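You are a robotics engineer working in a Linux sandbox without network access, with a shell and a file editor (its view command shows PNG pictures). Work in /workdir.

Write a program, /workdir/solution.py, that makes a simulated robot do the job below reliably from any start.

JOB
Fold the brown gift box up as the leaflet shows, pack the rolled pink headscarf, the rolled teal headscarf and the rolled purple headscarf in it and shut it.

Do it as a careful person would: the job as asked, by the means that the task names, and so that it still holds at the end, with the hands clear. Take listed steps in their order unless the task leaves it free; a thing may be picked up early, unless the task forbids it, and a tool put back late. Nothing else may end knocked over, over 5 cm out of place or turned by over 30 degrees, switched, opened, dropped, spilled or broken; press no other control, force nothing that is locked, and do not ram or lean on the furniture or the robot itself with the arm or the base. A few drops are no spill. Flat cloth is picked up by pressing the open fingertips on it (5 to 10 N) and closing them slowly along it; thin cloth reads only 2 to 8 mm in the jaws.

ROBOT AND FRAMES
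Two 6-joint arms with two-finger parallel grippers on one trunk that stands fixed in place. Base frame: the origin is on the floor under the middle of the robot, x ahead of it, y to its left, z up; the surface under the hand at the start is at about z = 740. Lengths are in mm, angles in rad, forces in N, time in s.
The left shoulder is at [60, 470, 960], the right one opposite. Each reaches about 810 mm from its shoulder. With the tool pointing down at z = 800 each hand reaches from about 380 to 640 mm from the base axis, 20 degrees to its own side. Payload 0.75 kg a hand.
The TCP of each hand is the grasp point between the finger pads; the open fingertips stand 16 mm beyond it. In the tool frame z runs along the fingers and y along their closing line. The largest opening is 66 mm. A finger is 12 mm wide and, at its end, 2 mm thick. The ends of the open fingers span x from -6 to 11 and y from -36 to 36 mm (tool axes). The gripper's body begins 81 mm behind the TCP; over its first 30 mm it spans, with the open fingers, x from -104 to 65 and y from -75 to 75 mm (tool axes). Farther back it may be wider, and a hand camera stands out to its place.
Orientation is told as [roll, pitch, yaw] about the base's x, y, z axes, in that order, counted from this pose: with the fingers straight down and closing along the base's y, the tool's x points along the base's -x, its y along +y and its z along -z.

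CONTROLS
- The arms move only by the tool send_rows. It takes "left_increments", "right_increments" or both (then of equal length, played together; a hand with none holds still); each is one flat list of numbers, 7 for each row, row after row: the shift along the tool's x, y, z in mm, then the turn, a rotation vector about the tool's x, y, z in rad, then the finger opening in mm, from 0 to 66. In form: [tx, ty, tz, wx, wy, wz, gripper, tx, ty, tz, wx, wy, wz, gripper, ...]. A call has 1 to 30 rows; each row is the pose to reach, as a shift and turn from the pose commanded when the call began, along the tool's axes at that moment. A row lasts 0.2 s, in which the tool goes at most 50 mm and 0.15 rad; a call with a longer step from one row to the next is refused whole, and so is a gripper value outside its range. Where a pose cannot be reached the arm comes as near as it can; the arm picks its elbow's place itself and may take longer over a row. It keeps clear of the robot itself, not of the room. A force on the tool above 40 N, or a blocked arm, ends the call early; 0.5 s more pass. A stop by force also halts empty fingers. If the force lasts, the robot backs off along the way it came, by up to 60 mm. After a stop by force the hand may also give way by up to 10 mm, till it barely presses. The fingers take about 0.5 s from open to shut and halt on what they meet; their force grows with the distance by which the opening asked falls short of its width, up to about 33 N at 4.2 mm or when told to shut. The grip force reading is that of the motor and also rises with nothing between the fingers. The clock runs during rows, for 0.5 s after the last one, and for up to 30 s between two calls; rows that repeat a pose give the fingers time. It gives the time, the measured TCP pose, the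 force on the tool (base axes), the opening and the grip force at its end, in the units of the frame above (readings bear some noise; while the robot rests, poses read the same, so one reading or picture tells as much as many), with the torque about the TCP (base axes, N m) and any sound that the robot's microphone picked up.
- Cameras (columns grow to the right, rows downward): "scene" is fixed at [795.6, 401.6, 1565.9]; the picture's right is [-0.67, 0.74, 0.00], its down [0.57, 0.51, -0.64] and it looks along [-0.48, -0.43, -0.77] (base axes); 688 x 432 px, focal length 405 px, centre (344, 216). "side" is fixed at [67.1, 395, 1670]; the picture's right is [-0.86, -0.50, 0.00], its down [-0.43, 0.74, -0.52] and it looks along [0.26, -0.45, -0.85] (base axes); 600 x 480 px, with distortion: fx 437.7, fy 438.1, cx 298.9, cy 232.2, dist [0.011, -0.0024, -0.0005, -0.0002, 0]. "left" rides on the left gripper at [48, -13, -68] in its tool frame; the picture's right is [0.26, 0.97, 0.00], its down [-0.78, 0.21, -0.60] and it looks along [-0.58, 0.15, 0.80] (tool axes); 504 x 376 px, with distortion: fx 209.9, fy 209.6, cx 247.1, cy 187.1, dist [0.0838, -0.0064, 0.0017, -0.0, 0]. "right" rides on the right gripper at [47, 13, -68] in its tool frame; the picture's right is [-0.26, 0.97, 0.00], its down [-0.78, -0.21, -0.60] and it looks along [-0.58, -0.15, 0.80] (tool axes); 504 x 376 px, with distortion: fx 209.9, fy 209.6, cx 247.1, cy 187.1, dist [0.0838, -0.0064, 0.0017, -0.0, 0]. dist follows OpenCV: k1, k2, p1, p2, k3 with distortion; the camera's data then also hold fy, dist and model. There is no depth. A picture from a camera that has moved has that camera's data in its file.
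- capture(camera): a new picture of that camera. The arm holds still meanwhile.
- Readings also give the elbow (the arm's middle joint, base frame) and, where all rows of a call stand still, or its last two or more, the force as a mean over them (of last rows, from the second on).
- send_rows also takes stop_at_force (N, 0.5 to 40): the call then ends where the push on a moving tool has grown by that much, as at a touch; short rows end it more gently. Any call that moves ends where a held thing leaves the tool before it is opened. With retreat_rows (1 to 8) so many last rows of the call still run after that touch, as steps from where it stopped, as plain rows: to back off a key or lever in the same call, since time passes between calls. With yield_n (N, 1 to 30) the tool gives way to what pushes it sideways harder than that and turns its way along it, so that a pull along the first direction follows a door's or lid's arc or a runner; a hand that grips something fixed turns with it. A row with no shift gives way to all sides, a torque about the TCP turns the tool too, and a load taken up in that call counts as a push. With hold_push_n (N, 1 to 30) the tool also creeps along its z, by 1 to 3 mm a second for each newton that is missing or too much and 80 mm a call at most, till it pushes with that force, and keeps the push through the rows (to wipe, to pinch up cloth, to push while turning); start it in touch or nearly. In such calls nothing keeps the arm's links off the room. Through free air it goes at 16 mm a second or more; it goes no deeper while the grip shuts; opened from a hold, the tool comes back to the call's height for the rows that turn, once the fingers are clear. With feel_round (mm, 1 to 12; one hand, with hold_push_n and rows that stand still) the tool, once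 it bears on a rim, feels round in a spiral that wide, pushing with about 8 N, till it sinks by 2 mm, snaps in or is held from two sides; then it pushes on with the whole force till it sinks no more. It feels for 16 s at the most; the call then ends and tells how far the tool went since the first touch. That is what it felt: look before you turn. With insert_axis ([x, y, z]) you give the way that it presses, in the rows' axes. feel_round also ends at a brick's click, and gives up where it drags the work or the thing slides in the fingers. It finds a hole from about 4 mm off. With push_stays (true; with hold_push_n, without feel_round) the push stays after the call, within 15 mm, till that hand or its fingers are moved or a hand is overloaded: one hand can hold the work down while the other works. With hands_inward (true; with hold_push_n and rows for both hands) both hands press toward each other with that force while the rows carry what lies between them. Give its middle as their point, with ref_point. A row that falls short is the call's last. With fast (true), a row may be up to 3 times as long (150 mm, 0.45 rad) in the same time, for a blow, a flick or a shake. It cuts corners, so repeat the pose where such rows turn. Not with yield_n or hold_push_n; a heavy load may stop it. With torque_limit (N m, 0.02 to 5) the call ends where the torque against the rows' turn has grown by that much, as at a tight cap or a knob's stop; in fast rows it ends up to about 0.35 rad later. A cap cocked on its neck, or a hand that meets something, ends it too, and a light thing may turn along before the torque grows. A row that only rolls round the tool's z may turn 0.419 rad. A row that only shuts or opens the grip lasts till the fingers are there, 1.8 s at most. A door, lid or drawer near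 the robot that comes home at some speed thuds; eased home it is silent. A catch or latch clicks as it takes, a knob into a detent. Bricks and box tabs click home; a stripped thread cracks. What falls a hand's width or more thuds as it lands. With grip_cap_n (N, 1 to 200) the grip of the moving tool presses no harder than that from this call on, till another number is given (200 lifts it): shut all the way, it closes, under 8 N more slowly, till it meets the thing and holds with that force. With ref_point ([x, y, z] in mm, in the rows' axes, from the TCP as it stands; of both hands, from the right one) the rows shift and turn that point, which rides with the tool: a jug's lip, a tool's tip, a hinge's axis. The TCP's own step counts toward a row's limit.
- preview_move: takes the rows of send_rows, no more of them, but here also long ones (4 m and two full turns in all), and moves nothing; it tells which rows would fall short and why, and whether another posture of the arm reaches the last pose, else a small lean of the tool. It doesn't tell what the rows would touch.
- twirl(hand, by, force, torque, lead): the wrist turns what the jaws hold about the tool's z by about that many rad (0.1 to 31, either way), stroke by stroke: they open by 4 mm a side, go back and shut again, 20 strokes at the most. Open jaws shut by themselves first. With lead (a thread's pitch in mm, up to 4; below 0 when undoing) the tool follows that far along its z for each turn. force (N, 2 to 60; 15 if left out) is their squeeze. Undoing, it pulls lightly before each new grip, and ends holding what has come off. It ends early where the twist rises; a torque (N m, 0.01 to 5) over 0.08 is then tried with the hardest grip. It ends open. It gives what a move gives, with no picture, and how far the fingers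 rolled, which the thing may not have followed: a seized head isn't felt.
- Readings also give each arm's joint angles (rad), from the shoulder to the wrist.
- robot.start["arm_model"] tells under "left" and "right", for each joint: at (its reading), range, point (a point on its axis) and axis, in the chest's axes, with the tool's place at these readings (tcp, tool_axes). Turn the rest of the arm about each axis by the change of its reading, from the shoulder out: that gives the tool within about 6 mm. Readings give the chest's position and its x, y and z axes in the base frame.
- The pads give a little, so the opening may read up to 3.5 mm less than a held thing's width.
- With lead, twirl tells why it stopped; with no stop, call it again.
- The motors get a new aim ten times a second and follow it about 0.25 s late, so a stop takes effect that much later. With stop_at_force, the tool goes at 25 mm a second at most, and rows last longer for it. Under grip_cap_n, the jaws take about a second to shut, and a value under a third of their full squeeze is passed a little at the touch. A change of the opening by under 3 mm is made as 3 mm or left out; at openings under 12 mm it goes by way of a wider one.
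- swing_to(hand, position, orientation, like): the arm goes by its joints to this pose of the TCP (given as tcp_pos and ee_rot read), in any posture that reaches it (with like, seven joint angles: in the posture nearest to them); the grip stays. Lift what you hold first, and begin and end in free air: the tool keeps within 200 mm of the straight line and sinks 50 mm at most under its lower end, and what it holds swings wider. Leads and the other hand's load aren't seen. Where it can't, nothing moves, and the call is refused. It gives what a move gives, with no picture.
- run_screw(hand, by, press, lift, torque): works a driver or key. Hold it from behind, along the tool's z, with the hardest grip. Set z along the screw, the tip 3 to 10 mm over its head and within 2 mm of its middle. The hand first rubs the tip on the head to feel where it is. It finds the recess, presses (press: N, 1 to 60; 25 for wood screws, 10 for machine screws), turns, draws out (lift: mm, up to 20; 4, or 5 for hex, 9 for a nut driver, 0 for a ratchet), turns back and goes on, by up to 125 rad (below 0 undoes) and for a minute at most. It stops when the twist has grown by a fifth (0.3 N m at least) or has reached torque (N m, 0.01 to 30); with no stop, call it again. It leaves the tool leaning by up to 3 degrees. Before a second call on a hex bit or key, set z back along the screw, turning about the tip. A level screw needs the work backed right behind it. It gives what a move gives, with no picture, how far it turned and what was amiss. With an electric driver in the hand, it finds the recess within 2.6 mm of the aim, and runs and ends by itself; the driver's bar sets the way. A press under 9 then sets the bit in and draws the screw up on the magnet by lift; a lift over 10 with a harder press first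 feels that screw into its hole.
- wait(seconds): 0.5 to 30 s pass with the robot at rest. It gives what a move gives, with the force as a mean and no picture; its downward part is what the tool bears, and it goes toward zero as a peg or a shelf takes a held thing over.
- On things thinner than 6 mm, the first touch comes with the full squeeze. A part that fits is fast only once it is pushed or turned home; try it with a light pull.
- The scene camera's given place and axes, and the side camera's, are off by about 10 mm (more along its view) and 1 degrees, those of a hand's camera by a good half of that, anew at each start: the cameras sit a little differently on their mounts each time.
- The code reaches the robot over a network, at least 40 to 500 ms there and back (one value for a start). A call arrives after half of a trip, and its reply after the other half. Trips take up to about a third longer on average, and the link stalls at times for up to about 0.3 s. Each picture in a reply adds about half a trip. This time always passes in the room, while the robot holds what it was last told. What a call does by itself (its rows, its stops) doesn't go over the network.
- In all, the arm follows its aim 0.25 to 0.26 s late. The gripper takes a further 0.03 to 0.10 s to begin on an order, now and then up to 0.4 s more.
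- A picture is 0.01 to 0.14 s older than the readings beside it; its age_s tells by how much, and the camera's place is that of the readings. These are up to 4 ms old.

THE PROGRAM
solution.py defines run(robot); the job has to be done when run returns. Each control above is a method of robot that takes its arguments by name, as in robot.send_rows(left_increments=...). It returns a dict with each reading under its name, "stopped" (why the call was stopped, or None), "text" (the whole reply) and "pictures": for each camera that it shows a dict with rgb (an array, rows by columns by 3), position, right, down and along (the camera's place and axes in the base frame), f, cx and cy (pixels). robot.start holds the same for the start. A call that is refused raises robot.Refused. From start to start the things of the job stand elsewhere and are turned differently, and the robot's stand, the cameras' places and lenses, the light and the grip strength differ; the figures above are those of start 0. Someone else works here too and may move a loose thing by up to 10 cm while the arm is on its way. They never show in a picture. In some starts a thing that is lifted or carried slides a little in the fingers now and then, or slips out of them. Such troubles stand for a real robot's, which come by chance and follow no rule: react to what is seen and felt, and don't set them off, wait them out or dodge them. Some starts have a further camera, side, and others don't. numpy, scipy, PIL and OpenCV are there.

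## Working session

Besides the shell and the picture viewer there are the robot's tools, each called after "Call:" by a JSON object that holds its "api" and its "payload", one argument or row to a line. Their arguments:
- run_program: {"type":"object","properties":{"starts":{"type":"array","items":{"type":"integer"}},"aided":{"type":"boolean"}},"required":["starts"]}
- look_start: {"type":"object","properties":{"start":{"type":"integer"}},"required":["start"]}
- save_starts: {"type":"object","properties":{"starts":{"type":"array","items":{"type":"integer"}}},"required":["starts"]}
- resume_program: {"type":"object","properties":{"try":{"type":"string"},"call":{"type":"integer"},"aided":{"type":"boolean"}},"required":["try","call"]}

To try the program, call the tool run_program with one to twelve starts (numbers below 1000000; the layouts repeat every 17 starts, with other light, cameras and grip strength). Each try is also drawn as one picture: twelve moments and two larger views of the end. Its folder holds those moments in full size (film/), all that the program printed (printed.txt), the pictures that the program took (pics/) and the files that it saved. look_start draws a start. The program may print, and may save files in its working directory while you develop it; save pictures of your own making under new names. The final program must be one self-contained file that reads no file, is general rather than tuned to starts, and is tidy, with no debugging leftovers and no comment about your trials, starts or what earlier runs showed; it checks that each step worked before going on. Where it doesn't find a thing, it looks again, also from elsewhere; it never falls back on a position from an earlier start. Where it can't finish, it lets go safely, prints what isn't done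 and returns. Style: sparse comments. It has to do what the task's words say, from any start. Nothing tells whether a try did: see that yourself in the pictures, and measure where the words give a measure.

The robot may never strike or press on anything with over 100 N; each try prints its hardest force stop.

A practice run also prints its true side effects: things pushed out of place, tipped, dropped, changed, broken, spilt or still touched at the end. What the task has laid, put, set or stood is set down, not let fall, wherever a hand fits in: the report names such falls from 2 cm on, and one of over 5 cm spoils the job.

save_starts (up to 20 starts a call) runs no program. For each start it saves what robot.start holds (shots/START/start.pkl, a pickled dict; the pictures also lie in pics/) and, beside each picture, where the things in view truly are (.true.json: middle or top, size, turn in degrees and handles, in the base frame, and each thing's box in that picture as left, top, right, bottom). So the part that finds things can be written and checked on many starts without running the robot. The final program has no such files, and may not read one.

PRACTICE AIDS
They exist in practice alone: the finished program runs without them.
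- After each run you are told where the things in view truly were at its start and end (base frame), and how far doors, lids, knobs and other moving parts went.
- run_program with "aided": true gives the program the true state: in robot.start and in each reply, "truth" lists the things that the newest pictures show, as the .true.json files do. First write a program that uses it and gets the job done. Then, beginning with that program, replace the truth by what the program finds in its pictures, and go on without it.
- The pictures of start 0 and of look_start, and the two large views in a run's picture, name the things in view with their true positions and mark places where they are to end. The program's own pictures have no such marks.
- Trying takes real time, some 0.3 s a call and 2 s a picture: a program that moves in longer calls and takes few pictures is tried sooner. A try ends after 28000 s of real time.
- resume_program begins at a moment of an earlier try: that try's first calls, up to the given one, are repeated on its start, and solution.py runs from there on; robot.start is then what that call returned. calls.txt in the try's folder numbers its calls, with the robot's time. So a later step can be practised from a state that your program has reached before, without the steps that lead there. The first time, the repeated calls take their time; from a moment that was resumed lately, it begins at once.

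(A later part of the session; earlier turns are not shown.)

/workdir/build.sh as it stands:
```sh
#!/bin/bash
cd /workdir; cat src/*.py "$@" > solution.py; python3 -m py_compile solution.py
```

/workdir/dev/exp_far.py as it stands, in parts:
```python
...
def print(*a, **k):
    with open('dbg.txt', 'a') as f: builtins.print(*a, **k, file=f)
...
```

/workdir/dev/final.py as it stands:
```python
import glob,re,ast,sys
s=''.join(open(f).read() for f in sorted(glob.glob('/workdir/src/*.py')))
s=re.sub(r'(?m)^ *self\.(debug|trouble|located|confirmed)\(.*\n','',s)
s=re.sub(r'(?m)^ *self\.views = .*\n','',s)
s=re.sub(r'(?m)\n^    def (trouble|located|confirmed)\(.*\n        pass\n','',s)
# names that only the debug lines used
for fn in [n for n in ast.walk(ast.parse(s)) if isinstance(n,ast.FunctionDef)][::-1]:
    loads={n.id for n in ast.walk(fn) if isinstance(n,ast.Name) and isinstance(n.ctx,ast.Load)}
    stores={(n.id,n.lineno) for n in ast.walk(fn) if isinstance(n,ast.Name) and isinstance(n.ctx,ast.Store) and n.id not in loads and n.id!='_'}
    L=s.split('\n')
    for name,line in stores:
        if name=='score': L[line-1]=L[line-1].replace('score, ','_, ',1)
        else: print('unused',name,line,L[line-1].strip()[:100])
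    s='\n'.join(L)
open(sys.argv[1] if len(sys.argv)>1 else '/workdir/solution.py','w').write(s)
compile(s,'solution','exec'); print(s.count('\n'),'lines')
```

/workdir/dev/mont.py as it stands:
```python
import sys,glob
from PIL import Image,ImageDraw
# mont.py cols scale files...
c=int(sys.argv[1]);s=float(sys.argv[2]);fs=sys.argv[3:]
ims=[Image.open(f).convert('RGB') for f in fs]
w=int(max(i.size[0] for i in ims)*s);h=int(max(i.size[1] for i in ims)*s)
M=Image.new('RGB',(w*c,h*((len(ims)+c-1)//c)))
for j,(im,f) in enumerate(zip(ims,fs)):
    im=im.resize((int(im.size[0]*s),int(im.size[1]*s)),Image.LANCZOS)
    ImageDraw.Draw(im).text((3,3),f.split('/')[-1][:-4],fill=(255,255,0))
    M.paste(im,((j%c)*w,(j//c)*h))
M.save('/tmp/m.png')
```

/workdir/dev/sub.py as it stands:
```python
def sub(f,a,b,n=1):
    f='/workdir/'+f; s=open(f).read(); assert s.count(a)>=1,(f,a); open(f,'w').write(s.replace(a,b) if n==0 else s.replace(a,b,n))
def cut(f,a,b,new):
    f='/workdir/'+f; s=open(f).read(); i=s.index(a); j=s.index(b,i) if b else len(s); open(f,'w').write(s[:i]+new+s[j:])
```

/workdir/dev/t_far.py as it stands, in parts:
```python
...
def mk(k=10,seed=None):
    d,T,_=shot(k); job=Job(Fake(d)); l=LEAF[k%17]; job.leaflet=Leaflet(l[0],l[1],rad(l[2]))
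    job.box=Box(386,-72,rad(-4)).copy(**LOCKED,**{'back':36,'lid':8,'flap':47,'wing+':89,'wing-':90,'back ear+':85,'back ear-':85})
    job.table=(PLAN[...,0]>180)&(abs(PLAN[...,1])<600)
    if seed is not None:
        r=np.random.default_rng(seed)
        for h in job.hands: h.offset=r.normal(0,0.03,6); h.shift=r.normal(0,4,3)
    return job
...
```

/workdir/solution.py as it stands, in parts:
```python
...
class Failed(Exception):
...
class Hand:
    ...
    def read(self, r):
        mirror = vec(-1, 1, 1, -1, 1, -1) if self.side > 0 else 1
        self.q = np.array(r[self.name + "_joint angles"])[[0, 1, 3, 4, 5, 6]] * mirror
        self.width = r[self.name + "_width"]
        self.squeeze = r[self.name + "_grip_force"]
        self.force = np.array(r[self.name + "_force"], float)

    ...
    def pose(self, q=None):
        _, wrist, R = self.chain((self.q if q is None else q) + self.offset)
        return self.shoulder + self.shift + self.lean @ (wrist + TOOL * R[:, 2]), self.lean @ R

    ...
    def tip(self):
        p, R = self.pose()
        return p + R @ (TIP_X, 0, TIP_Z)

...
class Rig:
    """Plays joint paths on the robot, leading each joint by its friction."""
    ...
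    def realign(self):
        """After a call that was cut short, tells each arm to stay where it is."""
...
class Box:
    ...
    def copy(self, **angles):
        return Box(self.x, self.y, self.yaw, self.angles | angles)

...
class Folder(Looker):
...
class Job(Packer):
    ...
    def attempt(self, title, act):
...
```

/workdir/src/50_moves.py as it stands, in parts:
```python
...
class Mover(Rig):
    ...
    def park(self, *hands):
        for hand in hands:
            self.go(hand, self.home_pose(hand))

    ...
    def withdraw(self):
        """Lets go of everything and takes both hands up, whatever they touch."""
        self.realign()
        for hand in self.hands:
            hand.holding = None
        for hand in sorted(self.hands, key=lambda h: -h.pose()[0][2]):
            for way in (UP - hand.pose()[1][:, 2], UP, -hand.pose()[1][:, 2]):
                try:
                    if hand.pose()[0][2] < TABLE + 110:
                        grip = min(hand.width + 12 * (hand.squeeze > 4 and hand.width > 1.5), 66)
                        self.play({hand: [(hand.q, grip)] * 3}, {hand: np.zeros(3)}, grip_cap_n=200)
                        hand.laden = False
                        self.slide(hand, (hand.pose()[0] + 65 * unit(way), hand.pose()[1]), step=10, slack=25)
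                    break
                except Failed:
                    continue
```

```bash
cd /workdir; cmp solution.py backup/final_075.py; ls runs/075_start97/pics | grep png | sort -n | awk -F_ '$1>560' | tr '\n' ' '; cat src/60_fold.py
```

```text
562_right.png 587_left.png 592_right.png 596_left.png 600_right.png 624_left.png 628_right.png 632_left.png 635_right.png 639_right.png 641_right.png 653_right.png 656_left.png 668_right.png 671_right.png 691_left.png 695_right.png 699_left.png 702_left.png 714_right.png 717_right.png 725_left.png 729_right.png 733_left.png 737_left.png 813_left.png 817_right.png 821_left.png 824_scene.png 825_side.png 828_left.png 831_left.png 834_left.png 837_right.png 840_right.png 843_right.png 846_left.png 849_right.png 852_scene.png 853_side.png 856_left.png 859_left.png 862_left.png 865_right.png 868_right.png 871_right.png 874_left.png 877_right.png 880_scene.png 881_side.png 884_left.png 887_left.png 890_left.png 893_right.png 896_right.png 899_right.png 904_left.png 907_right.png 910_scene.png 911_side.png 914_left.png 917_left.png 920_left.png 923_right.png 926_right.png 929_right.png 932_left.png 935_right.png 938_scene.png 939_side.png 942_left.png 945_left.png 948_left.png 951_right.png 954_right.png 957_right.png 960_left.png 963_right.png 966_scene.png 967_side.png 970_left.png 973_left.png 976_left.png 979_right.png 982_right.png 985_right.png 990_left.png 993_right.png 996_scene.png 997_side.png 1000_left.png 1003_left.png 1006_left.png 1009_right.png 1012_right.png 1015_right.png 1018_left.png 1021_right.png 1024_scene.png 1025_side.png 1028_left.png 1031_left.png 1034_left.png 1037_right.png 1040_right.png 1043_right.png 1046_left.png 1049_right.png 1052_scene.png 1053_side.png 1056_left.png 1059_left.png 1062_left.png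 1065_right.png 1068_right.png 1071_right.png 

# ---------------------------------------------------------------- folding

SHOVE = 13.0


class Crease:
    """A crease whose inner panel lies on the table, seen in section: u outward from it, z up from the table."""

    def __init__(self, box, name):
        _, point, out, outline = PANELS[name]
        outline = PANELS[{"top": "inner", "back": "lid"}.get(name, name)][3]
        self.out, self.along = box.way(*out, 0), box.way(out[1], -out[0], 0)
        reach = (np.array(outline) - point) @ out
        self.width = reach.max()
        rim = np.array(outline)[reach > self.width - 0.1] @ (out[1], -out[0])
        self.middle = box.at(*point, 0) + self.along * (rim.max() + rim.min()) / 2
        self.half = (rim.max() - rim.min()) / 2

    def at(self, u, z, spot):
        return self.middle + self.out * u + UP * z + self.along * spot

    def on_panel(self, angle, r, off=0.0):
        """A point r from the crease and off behind the panel's outer face."""
        c, s = np.cos(rad(angle)), np.sin(rad(angle))
        return r * c + (CARD / 2 + off) * s, CARD / 2 + r * s - (CARD / 2 + off) * c

    def axes(self, roll, lean, flip):
        """Jaws across the crease; the wrist lies outward by roll and along the crease by lean."""
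        back = np.cos(rad(lean)) * (np.cos(rad(roll)) * UP + np.sin(rad(roll)) * self.out) + np.sin(rad(lean)) * self.along
        across = np.cos(rad(roll)) * self.out - np.sin(rad(roll)) * UP
        return aim(-back, cross(across * flip, -back))


def sprung(angle):
    """Where a crease comes to rest after it was bent so far."""
    return 0.56 * angle - 2


class Folder(Looker):
    def expect(self, holder, **angles):
        shift, holder.anchor = holder.drift(), holder.tip()
        self.box = Box(self.box.x + shift[0], self.box.y + shift[1], self.box.yaw, self.box.angles | angles)

    def standing(self, but=(), box=None):
        """Points on the scarves and on the card that is off the table."""
        points = (box or self.box).points([n for n in PANELS if n not in but])
        return np.vstack([points[points[:, 2] > TABLE + 9]] + [s.points() for s in self.scarves.values() if s])

    def poke(self, hand, name, top, spot, lean, flip, width):
        """The outer finger's pad slides along the table into a flat panel's edge and takes it up by friction."""
        crease = Crease(self.box, name)
        R = crease.axes(np.degrees(4.5 / width), lean, flip)
        pose = lambda u, z: touch_pose(crease.at(u, z, spot), R, flip, width)
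        force = lambda u, z: crease.out * u + UP * z
        rim, angles, holder = crease.width, np.r_[0:20:1.5, 20:top + 1:4], self.other(hand)
        self.go(hand, pose(rim + 7, 25), width)
        self.slide(hand, pose(rim + 6, 4), step=8)
        self.settle(hand, within=1.5)
        self.follow(hand, [pose(rim + u, 0.3) for u in (6, 6, 6, 3, 0, 0, 0, 0)],
                    push=[force(u, z) for u, z in ((0, -2), (0, -4), (0, -4), (-2, -4), (-4, -4), (-7, -4), (1 - SHOVE, -3), (-SHOVE, -3))])
        lack = UP * np.clip(21 - holder.force[2], 0, 7)
        holder.holding = holder.holding - lack
        self.follow(hand, [pose(*crease.on_panel(a, rim, -0.5)) for a in angles],
                    push=[force(*rot_z(rad(a))[:2, :2] @ (-SHOVE, 1 + min(a, 15) * 16 / rim)) for a in angles])
        self.debug("poked", hand, crease)
        holder.holding = holder.holding + lack
        self.unload(hand)
        u, z = crease.on_panel(top, rim)
        self.follow(hand, [pose(u + 6, z + 8)] * 2 + [pose(rim + 10, z + 8)], push=np.zeros(3))

    @staticmethod
    def sweep_poses(crease, spot, lean, flip, width, roll, end, rest, top, count):
        """The outer finger comes down beside the raised edge, takes it up and goes on round the crease."""
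        edge = lambda angle: vec(*crease.on_panel(angle, crease.width))
        under = np.clip(edge(rest)[1] - 4.5, 2, 10)
        face = under * vec(np.tan(rad(roll + 5)), 1)
        tips = [(edge(rest) - face + (11, 30), 0), (edge(rest) - face + (9, 0), 0)]
        for angle in np.linspace(rest, top, count):
            t = np.clip((angle - 40) / 45, 0, 1)
            tip = (1 - t) * (edge(angle) - face - (4, 0)) + t * vec(*crease.on_panel(angle, crease.width - 10))
            tips.append((tip, np.clip((angle - 50) / 70, 0, 1)))
        widths = [width + t * (28 - width) for _, t in tips]
        return [touch_pose(crease.at(*tip, spot), crease.axes(roll + t * (end - roll), lean, flip), flip, w)
                for (tip, t), w in zip(tips, widths)], widths

    def rest(self, name):
        return self.box.angles[name] + self.box.angles.get({"top": "inner", "back": "lid"}.get(name), 0)

    def plan_sweep(self, name, top):
        crease, options = Crease(self.box, name), []
        for hand, flip, lean, spot, (width, roll), end in product(
                self.hands, (1, -1), (0, 15, -15, 28, -28, 38, -38), (0, 0.6, -0.6), ((40, 20), (66, 20), (66, 12), (66, 6)), (12, 40)):
            how = spot * min(crease.half, 50), lean, flip, width, roll, end
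            poses, widths = self.sweep_poses(crease, *how, self.rest(name), top, 4)
            poses = [touch_pose(crease.at(crease.width, 0, how[0]), crease.axes(5, lean, flip), flip, width)] + poses
            options.append(Move(hand, poses, [width] + widths, abs(lean) / 6 + 2 * abs(spot) - roll / 6, how))
        works = self.rate(options, self.standing(family(name)))
        swept = np.vstack([self.standing(box=self.box.copy(**{name: a})) for a in (90, min(top, 160))])
        if name == "top":
            spots = [(abs(x) / 15 + (y + 102) / 4, (x, y)) for x in (-20, -10, 0, 10, 20) for y in (-95, -102)]
        elif PANELS[name][0] == "base":
            spots = [(abs(y) / 25, (x, y)) for x in (-25, 25) for y in (-45, -20, 20, 45)]
        else:
            spots = [((200 - y) / 25 if name == "flap" else abs(y - 190) / 25, (x, y)) for x in (-45, 0, 45) for y in (150, 180, 220)]
        holds = self.holds(spots, swept, width=14 if name == "top" else 36)
        shove = -SHOVE * crease.out
        return self.pair([m.lean_on(shove, 0) for m in works], [m.lean_on(-shove * BRACE - 24 * UP, -1) for m in holds])

    def sweep(self, name, top):
        score, work, hold = self.plan_sweep(name, top)
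        hand = work.hand
        self.hold(hold, 24)
        self.debug(f"sweep {name} {hand.name} {np.round(work.how)} {score:.0f}", hold.hand)
        if self.rest(name) < 8.5:
            self.poke(hand, name, 44, *work.how[:4])
            self.expect(hold.hand, **{name: 18})
            self.locate(name)
            if self.rest(name) < 8.5:
                raise Failed(f"the {name} stayed flat")
        crease = Crease(self.box, name)
        poses, widths = self.sweep_poses(crease, *work.how, self.rest(name), top, int(top / 9))
        self.go(hand, poses[0], widths[0])
        self.slide(hand, poses[1], step=8)
        self.settle(hand, within=1.5)
        self.follow(hand, between(poses[1], poses[2], 5))
        self.drive(hand, poses[3:], widths[3:], chunk=3, limit=26)
        self.debug("top", hand, crease)
        self.unload(hand)
        back = poses[:1:-1]
        self.follow(hand, back[:len(back) * 2 // 3])
        self.expect(hold.hand, **{name: sprung(top)})
        self.lift(hand, 45)
        self.lift(hold.hand, 25)

    def forks(self, name, spots, avoid):
        """Holds with the jaws astride a wall and the inner tip on the base: leaning out, then leaning in."""
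        crease, options = Crease(self.box, name), []
        top = crease.on_panel(self.box.angles[name], crease.width)[0] - CARD / 2
        for hand, flip, lean, (cost, spot) in product(self.hands, (1, -1), (12, -12, 22, -22, 32, -32, 42, -42), spots):
            poses = [touch_pose(crease.at(u, z, spot - np.tan(rad(lean)) * (CARD - z) * 0.5), crease.axes(roll, lean, flip))
                     for u, z, roll in ((top, 80, 3), (top, 38, 3), (0, CARD, -4), (0, CARD, 3))]
            options.append(Move(hand, poses, [44, 44, 5, 5], cost + abs(lean) / 12))
        return self.rate(options, avoid, shy=11)

    def fork(self, move, name):
        hand, crease = move.hand, Crease(self.box, name)
        self.make_room(move)
        self.go(hand, move.poses[0], 44)
        self.confirm(hand)
        down = between(*move.poses[:2], 12) + between(move.poses[1], raised(move.poses[3], 6), 6)
        self.follow(hand, down, np.interp(np.arange(len(down)), [0, len(down) - 5, len(down) - 1], [44, 44, 16]))
        self.follow(hand, [raised(move.poses[3], 5)] * 3 + [raised(move.poses[3], 1)], 5)
        hand.holding = self.press(hand, -UP * 20)
        hand.anchor = hand.tip() - crease.out * ((hand.tip() - crease.middle) @ crease.out)
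        self.expect(hand)

    def unfork(self, move):
        hand = move.hand
        self.unload(hand)
        self.follow(hand, [hand.pose(), raised(hand.pose(), 6)], push=np.zeros(3))
        self.follow(hand, [raised(hand.pose(), 2)] * 2 + between(hand.pose(), move.poses[1], 8)[1:] + move.poses[:1], 44)

    def ear_poses(self, name, R, angles):
        side, (_, y), (_, out), outline = PANELS[name]
        touches = []
        for angle in angles:
            box = self.box.copy(**{name: angle, side: 87})
            F, t = box.frames()[name]
            touches.append(backed(touch_pose(F @ vec(np.sign(outline[0][0]) * 126, y + out * 34, 0) + t, R), box, name))
        return zip(*touches)

    def plan_ear(self, name, top):
        options, side, first = [], PANELS[name][0], self.box.angles[name] - 22
        for hand, lean, way, yaw in product(self.hands, (0, 15, 28, 42), (-45, -20, 0, 20, 45), range(0, 360, 90)):
            if lean or not way:
                back = rot_z(hand.side * rad(90 - way))[:, 0]
                R = aim(-UP * np.cos(rad(lean)) - back * np.sin(rad(lean)), rot_z(rad(yaw) + self.box.yaw)[:, 0])
                poses, depths = self.ear_poses(name, R, np.linspace(first, top, 4))
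                options.append(Move(hand, [raised(poses[0], 30), *poses], 0, max(depths) / 4 + lean / 20, R))
        avoid = self.standing([side, name])
        works = self.rate(options, avoid)
        away = np.sign(Crease(self.box, side).along @ self.box.way(0, -PANELS[name][1][1], 0))
        return self.pair(works, self.forks(side, [(0, 5 * away), (2, 20 * away), (2, -10 * away)], avoid))

    def ear(self, name, top):
        score, work, hold = self.plan_ear(name, top)
        self.fork(hold, PANELS[name][0])
        hand, (poses, _) = work.hand, self.ear_poses(name, work.how, np.linspace(self.box.angles[name] - 22, top, 17))
        self.debug(f"ear {name} {hand.name} {score:.0f}", hold.hand)
        self.go(hand, raised(poses[0], 30), 0)
        self.slide(hand, poses[0], step=10)
        self.settle(hand, within=2)
        self.follow(hand, poses[:4])
        if self.drive(hand, poses[4:10], chunk=3, limit=14):
            hold.hand.goal = hold.hand.solve(*hold.poses[2], 10)
            self.drive(hand, poses[10:], chunk=3, limit=14)
        self.debug(f"top {work.how[:, 2]} {work.cost:.1f}", hand)
        reached = np.argmin([np.linalg.norm(p - hand.pose()[0]) for p, _ in poses])
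        self.unload(hand)
        self.follow(hand, poses[reached::-1][:10])
        self.expect(hold.hand, **{name: sprung(top * (reached - 2) / 14) - 4})
        self.lift(hand, 40)
        self.unfork(hold)

    def raise_poses(self, spot, lean, flip, count):
        """The outer finger slides in under the front wall and stands it up."""
        crease, rest = Crease(self.box, "front"), self.box.angles["front"]
        start = vec(*crease.on_panel(rest, 38, 4))
        start[1] = max(start[1], 4)
        tips = [start + (50, 42), start + (12, 0), start] + [crease.on_panel(a, 37) for a in np.linspace(rest + 5, 89, count)]
        rolls = [48] * 3 + list(np.linspace(48, 60, count))
        return [touch_pose(crease.at(*tip, spot), crease.axes(roll, lean, flip), flip, 66) for tip, roll in zip(tips, rolls)]

    def roll_poses(self, spot, lean, flip, angles):
        """With the outer finger on the front wall, the inner one takes the inner wall over and down."""
        crease, poses, widths = Crease(self.box, "front"), [], []
        for rolled in angles:
            F, t = self.box.copy(front=89, top=min(rolled, 90), inner=max(rolled - 90, 0)).frames()["inner"]
            point = F @ vec(0, -126.3 - 33, 0) + t - crease.middle
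            tip = vec(point @ crease.out, point[2])
            u, z = crease.on_panel(89, 36) - tip
            roll = np.clip(np.degrees(np.arctan2(-z, u)), -8, 60)
            widths.append(u / np.cos(rad(roll)) + 0.06 * (roll < -7) * (50 - tip[1]))
            poses.append(touch_pose(crease.at(*tip, spot), crease.axes(roll, lean, flip), -flip, widths[-1]))
        return poses, widths

    def pry(self, hand, spot, lean, flip):
        """The outer fingertip wedges the front wall up at the creased wall top."""
        crease = Crease(self.box, "front")
        pose = lambda u, z: touch_pose(crease.at(u, z, spot), crease.axes(45, lean, flip), flip, 66)
        force = lambda u, z: crease.out * u + UP * z
        self.go(hand, pose(98, 46), 66)
        self.slide(hand, pose(56, 5), step=10)
        self.settle(hand, within=1.5)
        self.follow(hand, [pose(u, 1.5) for u in (56, 56, 53, 50, 50, 50)], push=[force(u, -2) for u in (0, 0, -2, -5, -9, -10)])
        angles = np.linspace(0, 45, 9)
        arc = [pose(*crease.on_panel(a, 50, -1.5)) for a in angles]
        self.follow(hand, arc, push=[force(*rot_z(rad(a))[:2, :2] @ (-10, min(7, a / 2))) for a in angles])
        self.debug("pried", hand, crease)
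        self.unload(hand)
        self.follow(hand, [arc[5], pose(52, 20), pose(60, 20)], push=np.zeros(3))

    def plan_roll(self):
        options = []
        for flip, lean, spot in product((1, -1), (0, 12, -12), (0, 20, -20)):
            poses, widths = self.roll_poses(spot, lean, flip, (42, 60, 100, 140, 180))
            poses = self.raise_poses(spot, lean, flip, 2) + poses + [self.lock_pose(spot, lean, flip, -26, 5, -14, 35)]
            options.append(Move(self.right, poses, [66] * 5 + widths + [35], abs(lean) / 6 + abs(spot) / 10, (spot, lean, flip)))
        standing = self.standing(family("front"))
        holds = self.holds([((45 - y) / 15, (0, y)) for y in (25, 45)], standing, [self.left])
        return self.pair(self.rate(options, standing), holds)

    def roll(self):
        """Stands the front wall up, and rolls the inner wall over the ears until its tabs click."""
        score, work, hold = self.plan_roll()
        hand = work.hand
        self.hold(hold, 24)
        if self.box.angles["front"] < 78:
            self.clicks = 0
        if self.box.angles["front"] < 15:
            self.pry(hand, *work.how)
            self.expect(hold.hand, front=27)
            self.locate("front")
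            if self.box.angles["front"] < 15:
                raise Failed("the front wall stayed flat")
        poses = self.raise_poses(*work.how, 9)
        self.go(hand, poses[0], 66)
        self.slide(hand, poses[1], step=8)
        self.settle(hand, within=1.5)
        self.slide(hand, poses[2], step=5)
        self.debug(f"roll {np.round(work.how)} {score:.0f}", hand)
        self.drive(hand, poses[3:])
        if not self.drive(hand, *self.roll_poses(*work.how, range(42, 79, 6)), limit=18):
            raise Failed("the fingers caught on the inner wall's edge")
        self.drive(hand, *self.roll_poses(*work.how, (84, 90)), limit=22)
        # Easing off lets the ears spring out from under the inner wall.
        angles = 80, 70, 60, 70, 78, 86, 92, 98, 105, 112, 120, 128, 136, 143, 150
        for _ in range(3):
            if self.drive(hand, *self.roll_poses(*work.how, angles), limit=27):
                break
            hand.load = np.zeros(6)
            self.debug("jam", hand)
        else:
            raise Failed("the inner wall jammed")
        self.debug("rolled", hand, Crease(self.box, "front"))
        self.lock(hand, *work.how)
        self.expect(hold.hand, **LOCKED)
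        self.lift(hand, 70)
        self.lift(hold.hand, 25)

    def lock_pose(self, spot, lean, flip, u, z, roll, width):
        crease = Crease(self.box, "front")
        return touch_pose(crease.at(u, z, spot), crease.axes(roll, lean, flip), -flip, width)

    def lock(self, hand, spot, lean, flip):
        """Squeezes the inner wall against the front wall and presses its tabs into the slots."""
        drift = self.other(hand).drift()
        pose = lambda *how: self.lock_pose(spot, lean, flip, *how)
        moved = lambda *how: [(p + drift, R) for p, R in [pose(*how)] * 4]
        for u, z, roll, width, grip in ((-23, 17, -10, 28, 27), (-25, 11, -12, 32, 30), (-26, 5, -14, 35, 32)):
            self.drive(hand, [pose(u, z, roll, width)] * 2, grip)
        hand.load = np.zeros(6)
        self.follow(hand, moved(-22, 5, -14, 31), 0, push=np.zeros(3), slack=30)
        self.debug("squeezed", hand, Crease(self.box, "front"))
        for roll, down in ((-8, 0), (-8, 12), (-14, 18), (-17, 20)):
            if self.clicks < 2:
                self.follow(hand, moved(-8, 5, roll, 10), push=-UP * down, slack=30)
                self.debug(f"down {down} {self.clicks}", hand, Crease(self.box, "front"))
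        if self.clicks < 2:
            self.seat(hand, spot, lean, flip)
        self.unload(hand)
        self.follow(hand, [hand.pose()] * 3, push=np.zeros(3), slack=60)
        self.follow(hand, [raised(hand.pose(), by) for by in (1, 3, 6, 8, 10)], (20, 24, 30, 36, 40), push=np.zeros(3), slack=60)

    def plan_seat(self, hand, spot, lean, flip):
        pinches = [Move(hand, [self.lock_pose(s, lean, flip, -8, 15, -6, 10)], 13, abs(s - spot) / 80) for s in range(-60, 61, 20)]
        presses = []
        for x, tilt, way, turned in product((-78, -55, 55, 78), (15, 28, 40), (-70, -50, -30, -10), (1, -1)):
            R = aim(slanted(rad(way), rad(tilt)), rot_z(rad(way))[:, 1] * turned)
            pose = touch_pose(self.box.at(x, -65.5, 53), R)
            presses.append(Move(self.other(hand), [raised(pose, by) for by in (20, 0, 45)], 0, tilt / 25 - way / 40))
        standing = self.standing(family("front"))
        return self.pair([m.lean_on(-30 * UP, 1) for m in self.rate(presses, standing, shy=11)],
                         [m.lean_on(-12 * UP, -1) for m in self.rate(pinches, standing)])

    def seat(self, hand, spot, lean, flip):
        """For stiff tabs: one hand pinches the double wall off its middle, and the other bears on its top."""
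        other = self.other(hand)
        self.expect(other, **LOCKED)
        score, press, pinch = self.plan_seat(hand, spot, lean, flip)
        here = self.lock_pose(spot, lean, flip, -8, 10, -6, 10)
        self.follow(hand, [here] * 3, push=np.zeros(3), slack=30)
        self.follow(hand, [here] * 3 + between(here, pinch.poses[0], 8), 14)
        self.settle(hand, within=3)
        self.follow(hand, pinch.poses * 4, 0)
        hand.holding, hand.anchor = self.press(hand, -UP * 12), hand.tip()
        self.debug(f"pinched {score:.0f}", hand, Crease(self.box, "front"))
        self.lift(other, 60)
        self.hold(press, 18)
        self.debug(f"bearing {self.clicks} {(other.tip() - self.box.at(0, 0, 0)) @ self.box.R}", other)
        for down in (26, 32):
            if self.clicks < 2:
                self.press(other, -UP * down)
                self.debug(f"bearing {self.clicks} {(other.tip() - self.box.at(0, 0, 0)) @ self.box.R}", other)
        self.lift(other, 30)
        self.park(other)
```

View /workdir/runs/075_start97/film.png

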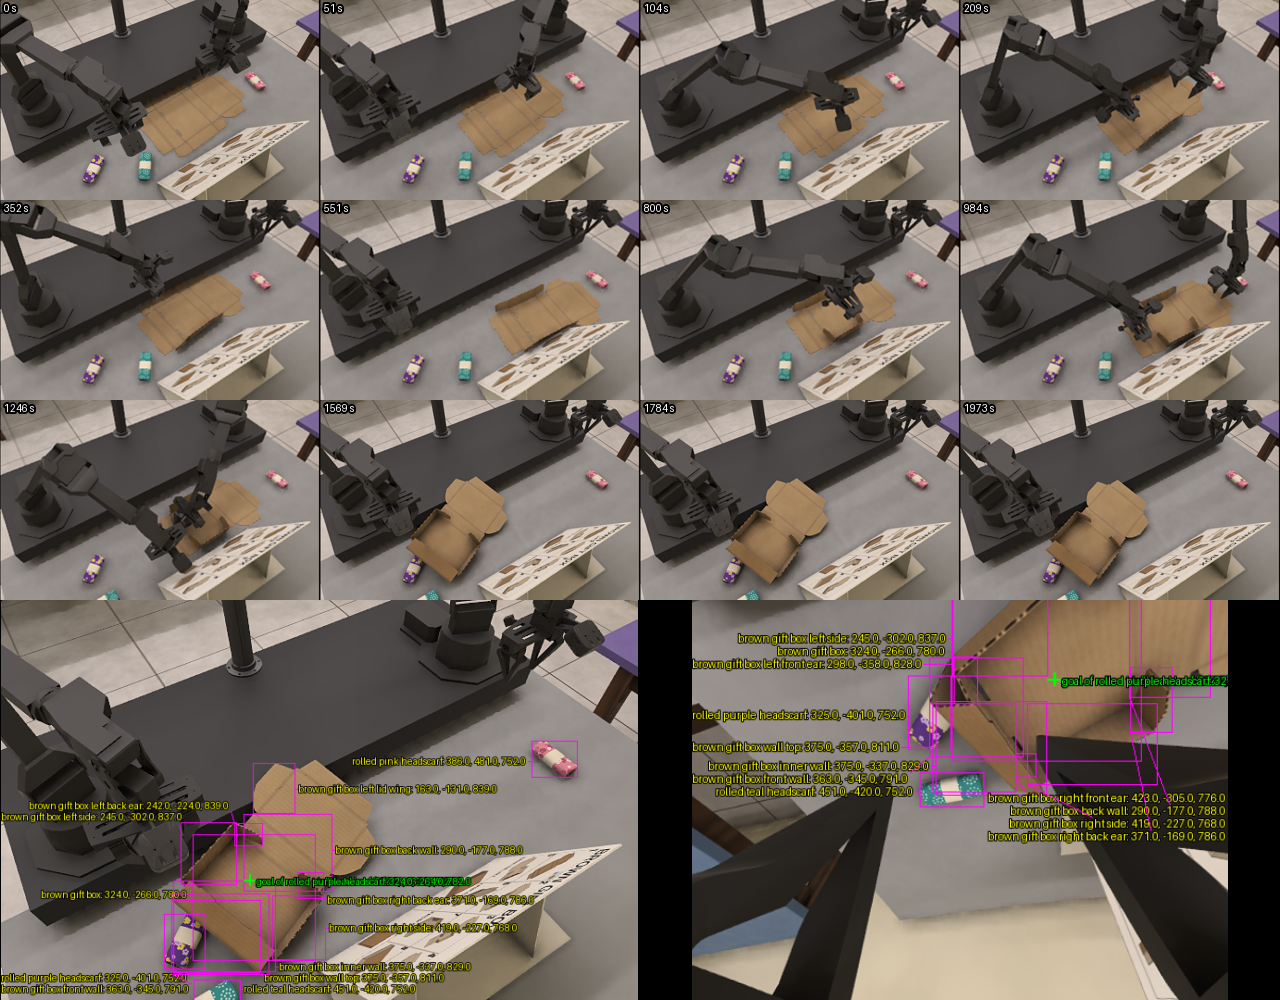

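```bash
cd /workdir/runs/075_start97; awk '$1>=676 && $1<=790 {printf "%s:%s:%s ", $1,$2,substr($4,1,4)}' calls.txt; echo; stat -c '%y %n' ../075_start*/film.png ../075_start*/solution.py | sort | cut -c12-19,36-; cd pics; python3 /workdir/dev/mont.py 3 0.85 714_right.png 717_right.png 725_left.png 729_right.png 733_left.png 737_left.png 813_left.png 817_right.png 821_left.png
```

```text
676:1377.4:send 677:1377.5:capt 678:1393.7:send 679:1394.5:send 680:1394.6:capt 681:1396.0:send 682:1397.0:send 683:1398.0:send 684:1401.6:send 685:1403.8:send 686:1404.6:send 687:1405.4:send 688:1406.2:send 689:1407.4:send 690:1408.2:send 691:1409.0:send 692:1409.8:send 693:1410.6:send 694:1411.4:send 695:1412.2:send 696:1413.0:send 697:1413.8:send 698:1414.6:send 699:1415.5:send 700:1416.8:send 701:1417.6:send 702:1418.4:send 703:1419.2:send 704:1420.2:send 705:1421.5:send 706:1422.3:send 707:1423.2:send 708:1424.0:send 709:1424.8:send 710:1425.7:send 711:1426.7:send 712:1428.0:send 713:1428.8:send 714:1429.6:send 715:1430.4:send 716:1431.2:send 717:1432.0:send 718:1433.3:send 719:1434.1:send 720:1434.9:send 721:1436.2:send 722:1437.0:send 723:1438.3:send 724:1439.1:send 725:1439.9:send 726:1440.7:send 727:1442.0:send 728:1443.8:send 729:1445.0:send 730:1446.3:send 731:1447.1:send 732:1447.9:send 733:1449.4:send 734:1451.3:send 735:1452.7:send 736:1454.5:send 737:1456.4:send 738:1457.2:send 739:1458.5:send 740:1459.3:send 741:1460.1:send 742:1460.9:send 743:1461.7:send 744:1462.5:swin 745:1463.4:swin 746:1464.2:swin 747:1465.0:swin 748:1466.2:send 749:1468.3:send 750:1470.0:send 751:1472.0:send 752:1477.9:send 753:1481.1:send 754:1482.1:send 755:1482.2:capt 756:1485.8:send 757:1491.2:send 758:1492.2:send 759:1492.3:capt 760:1497.8:send 761:1501.2:send 762:1502.2:send 763:1502.3:capt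 764:1515.6:send 765:1516.8:send 766:1516.9:capt 767:1517.1:capt 768:1519.8:send 769:1520.8:send 770:1520.9:capt 771:1523.4:send 772:1524.4:send 773:1524.5:capt 774:1527.0:send 775:1528.0:send 776:1528.0:capt 777:1530.8:send 778:1531.8:send 779:1531.8:capt 780:1534.4:send 781:1535.4:send 782:1535.5:capt 783:1538.0:send 784:1539.0:send 785:1539.1:capt 786:1545.2:send 787:1546.2:send 788:1546.3:capt 789:1551.2:send 790:1552.2:send 
00:00:00 ../075_start85/film.png
00:00:00 ../075_start91/film.png
00:00:00 ../075_start94/film.png
00:00:00 ../075_start95/film.png
00:00:00 ../075_start96/film.png
00:00:00 ../075_start97/film.png
04:21:30 ../075_start96/solution.py
04:21:30 ../075_start95/solution.py
04:21:30 ../075_start97/solution.py
04:21:30 ../075_start91/solution.py
04:21:41 ../075_start94/solution.py
04:21:42 ../075_start85/solution.py
```

View /tmp/m.png

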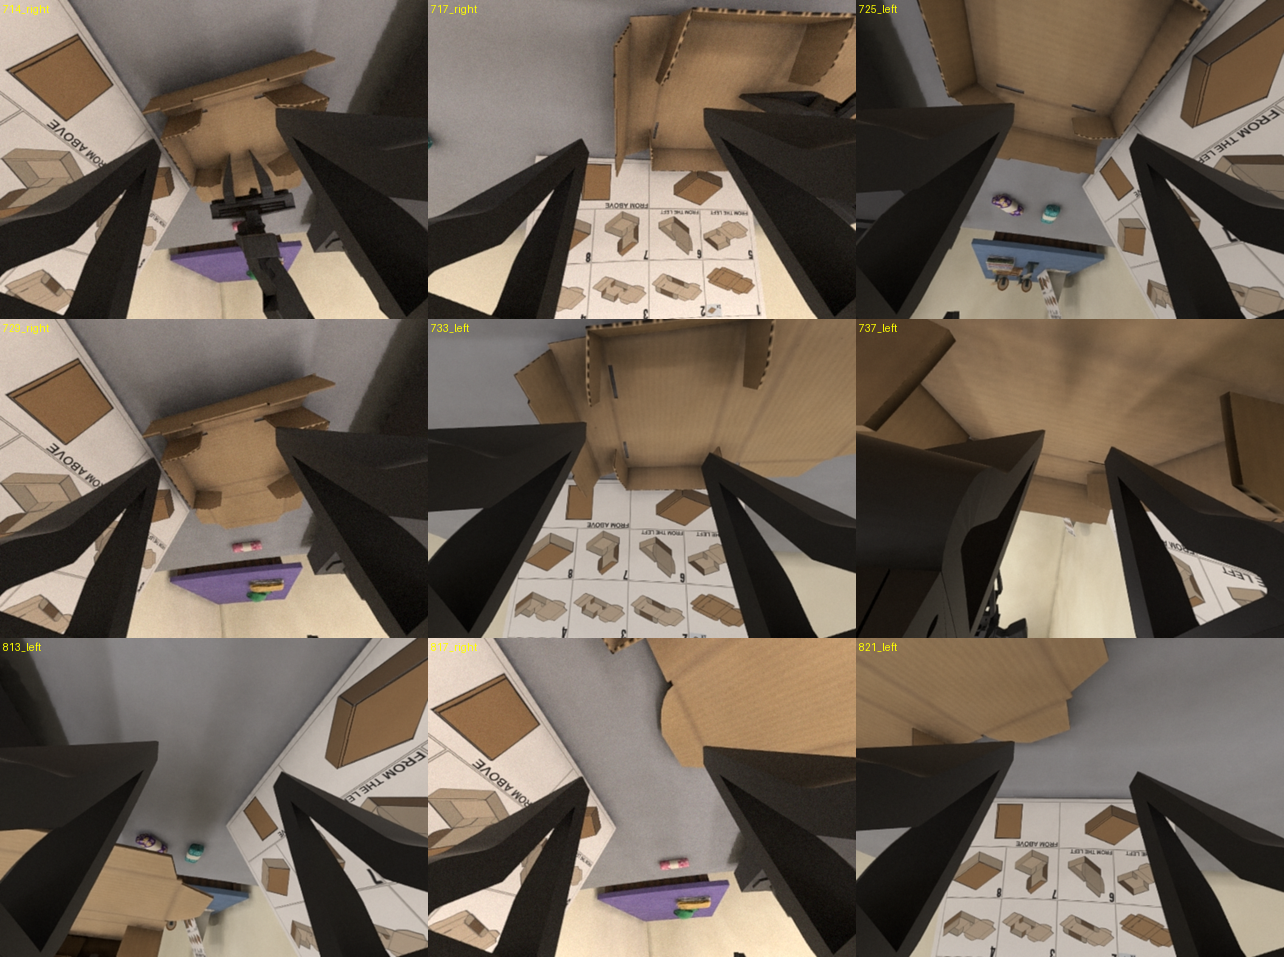

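```bash
cd /workdir/runs; for d in 072_start* 075_start* 067_start* 068_start*; do echo $d $(stat -c '%y' $d/solution.py | cut -c12-19) $(stat -c '%z' $d/film.png | cut -c12-19) $(stat -c '%z' $d/printed.txt | cut -c12-19) $(stat -c '%y' $d | cut -c12-19); done; grep -l "out of reach" */printed.txt */dbg.txt 2>/dev/null; grep -h "out of reach" 0[456]*/dbg.txt 0[456]*/printed.txt 2>/dev/null | cut -c1-330 | head -12; grep -h "rolling the front" 0[567]*/dbg.txt 0[567]*/printed.txt | sort | uniq -c
```

```text
072_start71 03:08:27 03:39:52 03:39:18 03:39:52
072_start72 03:08:16 03:39:47 03:39:13 03:39:47
072_start75 03:08:16 03:45:06 03:44:25 03:45:06
072_start78 03:08:27 03:40:36 03:40:01 03:40:36
072_start81 03:08:16 03:42:08 03:41:32 03:42:08
072_start99 03:08:16 03:48:09 03:47:30 03:48:10
075_start85 04:21:42 04:53:18 04:52:36 04:53:18
075_start91 04:21:30 04:59:11 04:58:29 04:59:12
075_start94 04:21:41 04:59:06 04:58:23 04:59:06
075_start95 04:21:30 04:47:36 04:47:03 04:47:36
075_start96 04:21:30 04:56:24 04:55:41 04:56:24
075_start97 04:21:30 04:54:46 04:54:02 04:54:46
067_start66 23:18:50 23:51:24 23:50:42 23:51:25
067_start68 23:18:41 23:58:47 23:58:03 23:58:47
067_start73 23:18:41 23:58:26 23:57:41 23:58:26
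067_start74 23:18:41 00:04:41 00:03:56 00:04:42
067_start77 23:18:51 23:56:52 23:56:13 23:56:53
067_start80 23:18:40 23:57:48 23:57:06 23:57:49
068_start67 00:20:15 00:53:57 00:53:18 00:53:57
068_start69 00:20:02 00:55:32 00:54:57 00:55:32
068_start70 00:20:01 00:53:18 00:52:40 00:53:18
068_start76 00:19:59 00:59:18 00:58:35 00:59:18
068_start79 00:20:01 01:01:02 01:00:22 01:01:02
068_start82 00:20:12 01:09:38 01:08:54 01:09:38
004_start4/printed.txt
005_start4/printed.txt
021_start4/printed.txt
040_start4/printed.txt
041_start4/printed.txt
045_start4/printed.txt
050_start1/printed.txt
065_start65/printed.txt
075_start97/printed.txt
055_start26/dbg.txt
055_start31/dbg.txt
065_start65/dbg.txt
  TROUBLE 451 ["left hand out of reach, approached as far as the arm can: row 1 (row 1: the arm would meet the robot's body; short by 5.0 mm and 0.0 rad)"]
folding in the near front ear: a pose was out of reach
  TROUBLE 75 ["left hand out of reach, approached as far as the arm can: row 1 (row 1: the arm would meet the robot's body; short by 3.0 mm and 0.0 rad)"]
raising the far side: a pose was out of reach
  TROUBLE 135 ["left hand out of reach, approached as far as the arm can: row 1 (row 1: the arm would meet the robot's body; short by 8.0 mm and 0.017 rad)"]
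raising the far side: a pose was out of reach
  TROUBLE 797 ['left hand out of reach, approached as far as the arm can: row 22 (row 22: the arm would meet the other arm; short by 4.0 mm and 0.0 rad)', 'head pan, tilt: [-0.021, 0.974]']
  TROUBLE ['right hand out of reach, approached as far as the arm can: row 3 (row 3: the arm would meet the other arm; short by 4.0 mm and 0.0 rad)', 'stops so far: 1']
    raise Failed(reply["stopped"] or "a pose was out of reach")
<run_path>.Failed: a pose was out of reach
    raise Failed(reply["stopped"] or "a pose was out of reach")
  TROUBLE 239 ['left hand out of reach, approached as far as the arm can: row 5 (row 5: the arm would meet the other arm; short by 3.0 mm and 0.0 rad)', 'stops so far: 1']
      4 GIVE UP rolling the front wall in rolling the front wall in failed
      1 Stopped, as creasing the wall top failed. Not done: creasing the wall top, rolling the front wall in, folding in the far wing, folding in the near wing, creasing the flap, raising the back wall, packing the pink headscarf, packing the teal headscarf, packing the purple headscarf, shutting the lid.
      1 Stopped, as looking at the box failed. Not done: rolling the front wall in, folding in the far wing, folding in the near wing, creasing the flap, raising the back wall, packing the pink headscarf, packing the teal headscarf, packing the purple headscarf, shutting the lid.
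      1 Stopped, as looking at the table failed. Not done: raising the far side, raising the near side, folding in the far front ear, folding in the far back ear, folding in the near front ear, folding in the near back ear, creasing the wall top, rolling the front wall in, folding in the far wing, folding in the near wing, creasing the flap, raising the back wall, packing the pink headscarf, packing the teal headscarf, packing the purple headscarf, shutting the lid.
      1 Stopped, as rolling the front wall in failed. Not done: rolling the front wall in, folding in the far wing, folding in the near wing, creasing the flap, raising the back wall, packing the pink headscarf, packing the teal headscarf, packing the purple headscarf, shutting the lid.
      1 rolling the front wall in: a pose was out of reach
      1 rolling the front wall in: stopped in row 1 (left hand): the force on the tool passed its limit at 40 N (the readings are from after the stop); the commanded pose is now the measured one
      3 rolling the front wall in: stopped in row 2 (left hand): the force on the tool passed its limit at 40 N (the readings are from after the stop); the commanded pose is now the measured one
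      1 rolling the front wall in: stopped in row 2 (right hand): the force on the tool passed its limit at 41 N (the readings are from after the stop); the commanded pose is now the measured one
      1 rolling the front wall in: stopped in row 2 (right hand): the force on the tool passed its limit at 46 N (the readings are from after the stop); the commanded pose is now the measured one
      1 rolling the front wall in: stopped in row 2 (right hand): the force on the tool passed its limit at 52 N (the readings are from after the stop); the commanded pose is now the measured one
      1 rolling the front wall in: stopped in row 2 (right hand): the force on the tool passed its limit at 54 N (the readings are from after the stop); the commanded pose is now the measured one
      1 rolling the front wall in: stopped in row 2 (right hand): the force on the tool passed its limit at 56 N (the readings are from after the stop); the commanded pose is now the measured one
      5 rolling the front wall in: the box has moved
      7 rolling the front wall in: the box isn't as it should be
      1 rolling the front wall in: the inner wall jammed
      1 rolling the front wall in: the purple headscarf has moved
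```

```bash
cd /workdir; python3 - <<'E'
import sys; sys.path.insert(0,'dev')
from sub import *
f='src/50_moves.py'
sub(f,'''        """Lets go of everything and takes both hands up, whatever they touch."""
        self.realign()
''','''        """Lets go of everything and takes both hands up, whatever they touch; one that holds the box down goes last."""
        holders = [hand for hand in self.hands if hand.holding is not None]
        self.realign()
''')
sub(f,'''key=lambda h: -h.pose()[0][2]):
            for way''','''key=lambda h: (h in holders, -h.pose()[0][2])):
            for way''')
sub(f,'''                        grip = min(hand.width + 12 * (hand.squeeze > 4 and hand.width > 1.5), 66)
''','''                        # Folded card springs after the jaws, so they open all the way if it may be between them.
                        wide = hand.width > 4 and not hand.laden and hand not in holders
                        grip = 66 if wide else min(hand.width + 12 * (hand.squeeze > 4 and hand.width > 1.5), 66)
''')
E
./build.sh; cat > dev/t_wd.py <<'E'
import sys; sys.path.insert(0,'/workdir/dev')
from t_far import *
job=mk(12); job.box=Box(374,35,0).copy(**{'side+':80,'side-':80,'front ear+':80,'front ear-':80,'back ear+':80,'back ear-':80,'top':50,'front':27})
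job.scarves={}; job.park(*job.hands)
op=Rig.play; log=[]
def boom(s,hand,*a):
    Rig.play=lambda s,p,*a,**k:(log.append({h.name:(len(v),float(v[-1][1])) for h,v in p.items()}),op(s,p,*a,**k))[1]
    print('at stop',[(h.name,h.tip().round(),round(h.width),h.holding is not None) for h in s.hands]); raise Failed('test')
Folder.lock=boom
job.attempt('roll',job.roll); print(log); print([(h.name,h.tip().round(),h.grip) for h in job.hands])
E
python3 dev/t_wd.py && python3 dev/final.py && cp solution.py backup/final_076.py && rm -rf backup/src_076 && cp -r src backup/src_076; diff backup/final_075.py solution.py; grep -c "debug\|truth\|open(\|pickle\|imwrite" solution.py
```

```text
at stop [('left', array([354.,  97., 707.]), 36, True), ('right', array([374., -26., 764.]), 28, False)]
roll: test
[{'right': (3, 66.0)}, {'right': (7, 66.0)}, {'left': (3, 36.0)}, {'left': (7, 36.0)}]
[('left', array([355., 119., 769.]), np.int64(36)), ('right', array([374., -22., 829.]), np.int64(66))]
2408 lines
1318c1318,1319
<         """Lets go of everything and takes both hands up, whatever they touch."""
---
>         """Lets go of everything and takes both hands up, whatever they touch; one that holds the box down goes last."""
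>         holders = [hand for hand in self.hands if hand.holding is not None]
1322c1323
<         for hand in sorted(self.hands, key=lambda h: -h.pose()[0][2]):
---
>         for hand in sorted(self.hands, key=lambda h: (h in holders, -h.pose()[0][2])):
1326c1327,1329
<                         grip = min(hand.width + 12 * (hand.squeeze > 4 and hand.width > 1.5), 66)
---
>                         # Folded card springs after the jaws, so they open all the way if it may be between them.
>                         wide = hand.width > 4 and not hand.laden and hand not in holders
>                         grip = 66 if wide else min(hand.width + 12 * (hand.squeeze > 4 and hand.width > 1.5), 66)
0
```

```bash
cd /workdir; cmp solution.py backup/final_076.py && echo same; wc -l solution.py; python3 -c "import ast;ast.parse(open('solution.py').read())"
```

```text
same
2408 solution.py
```

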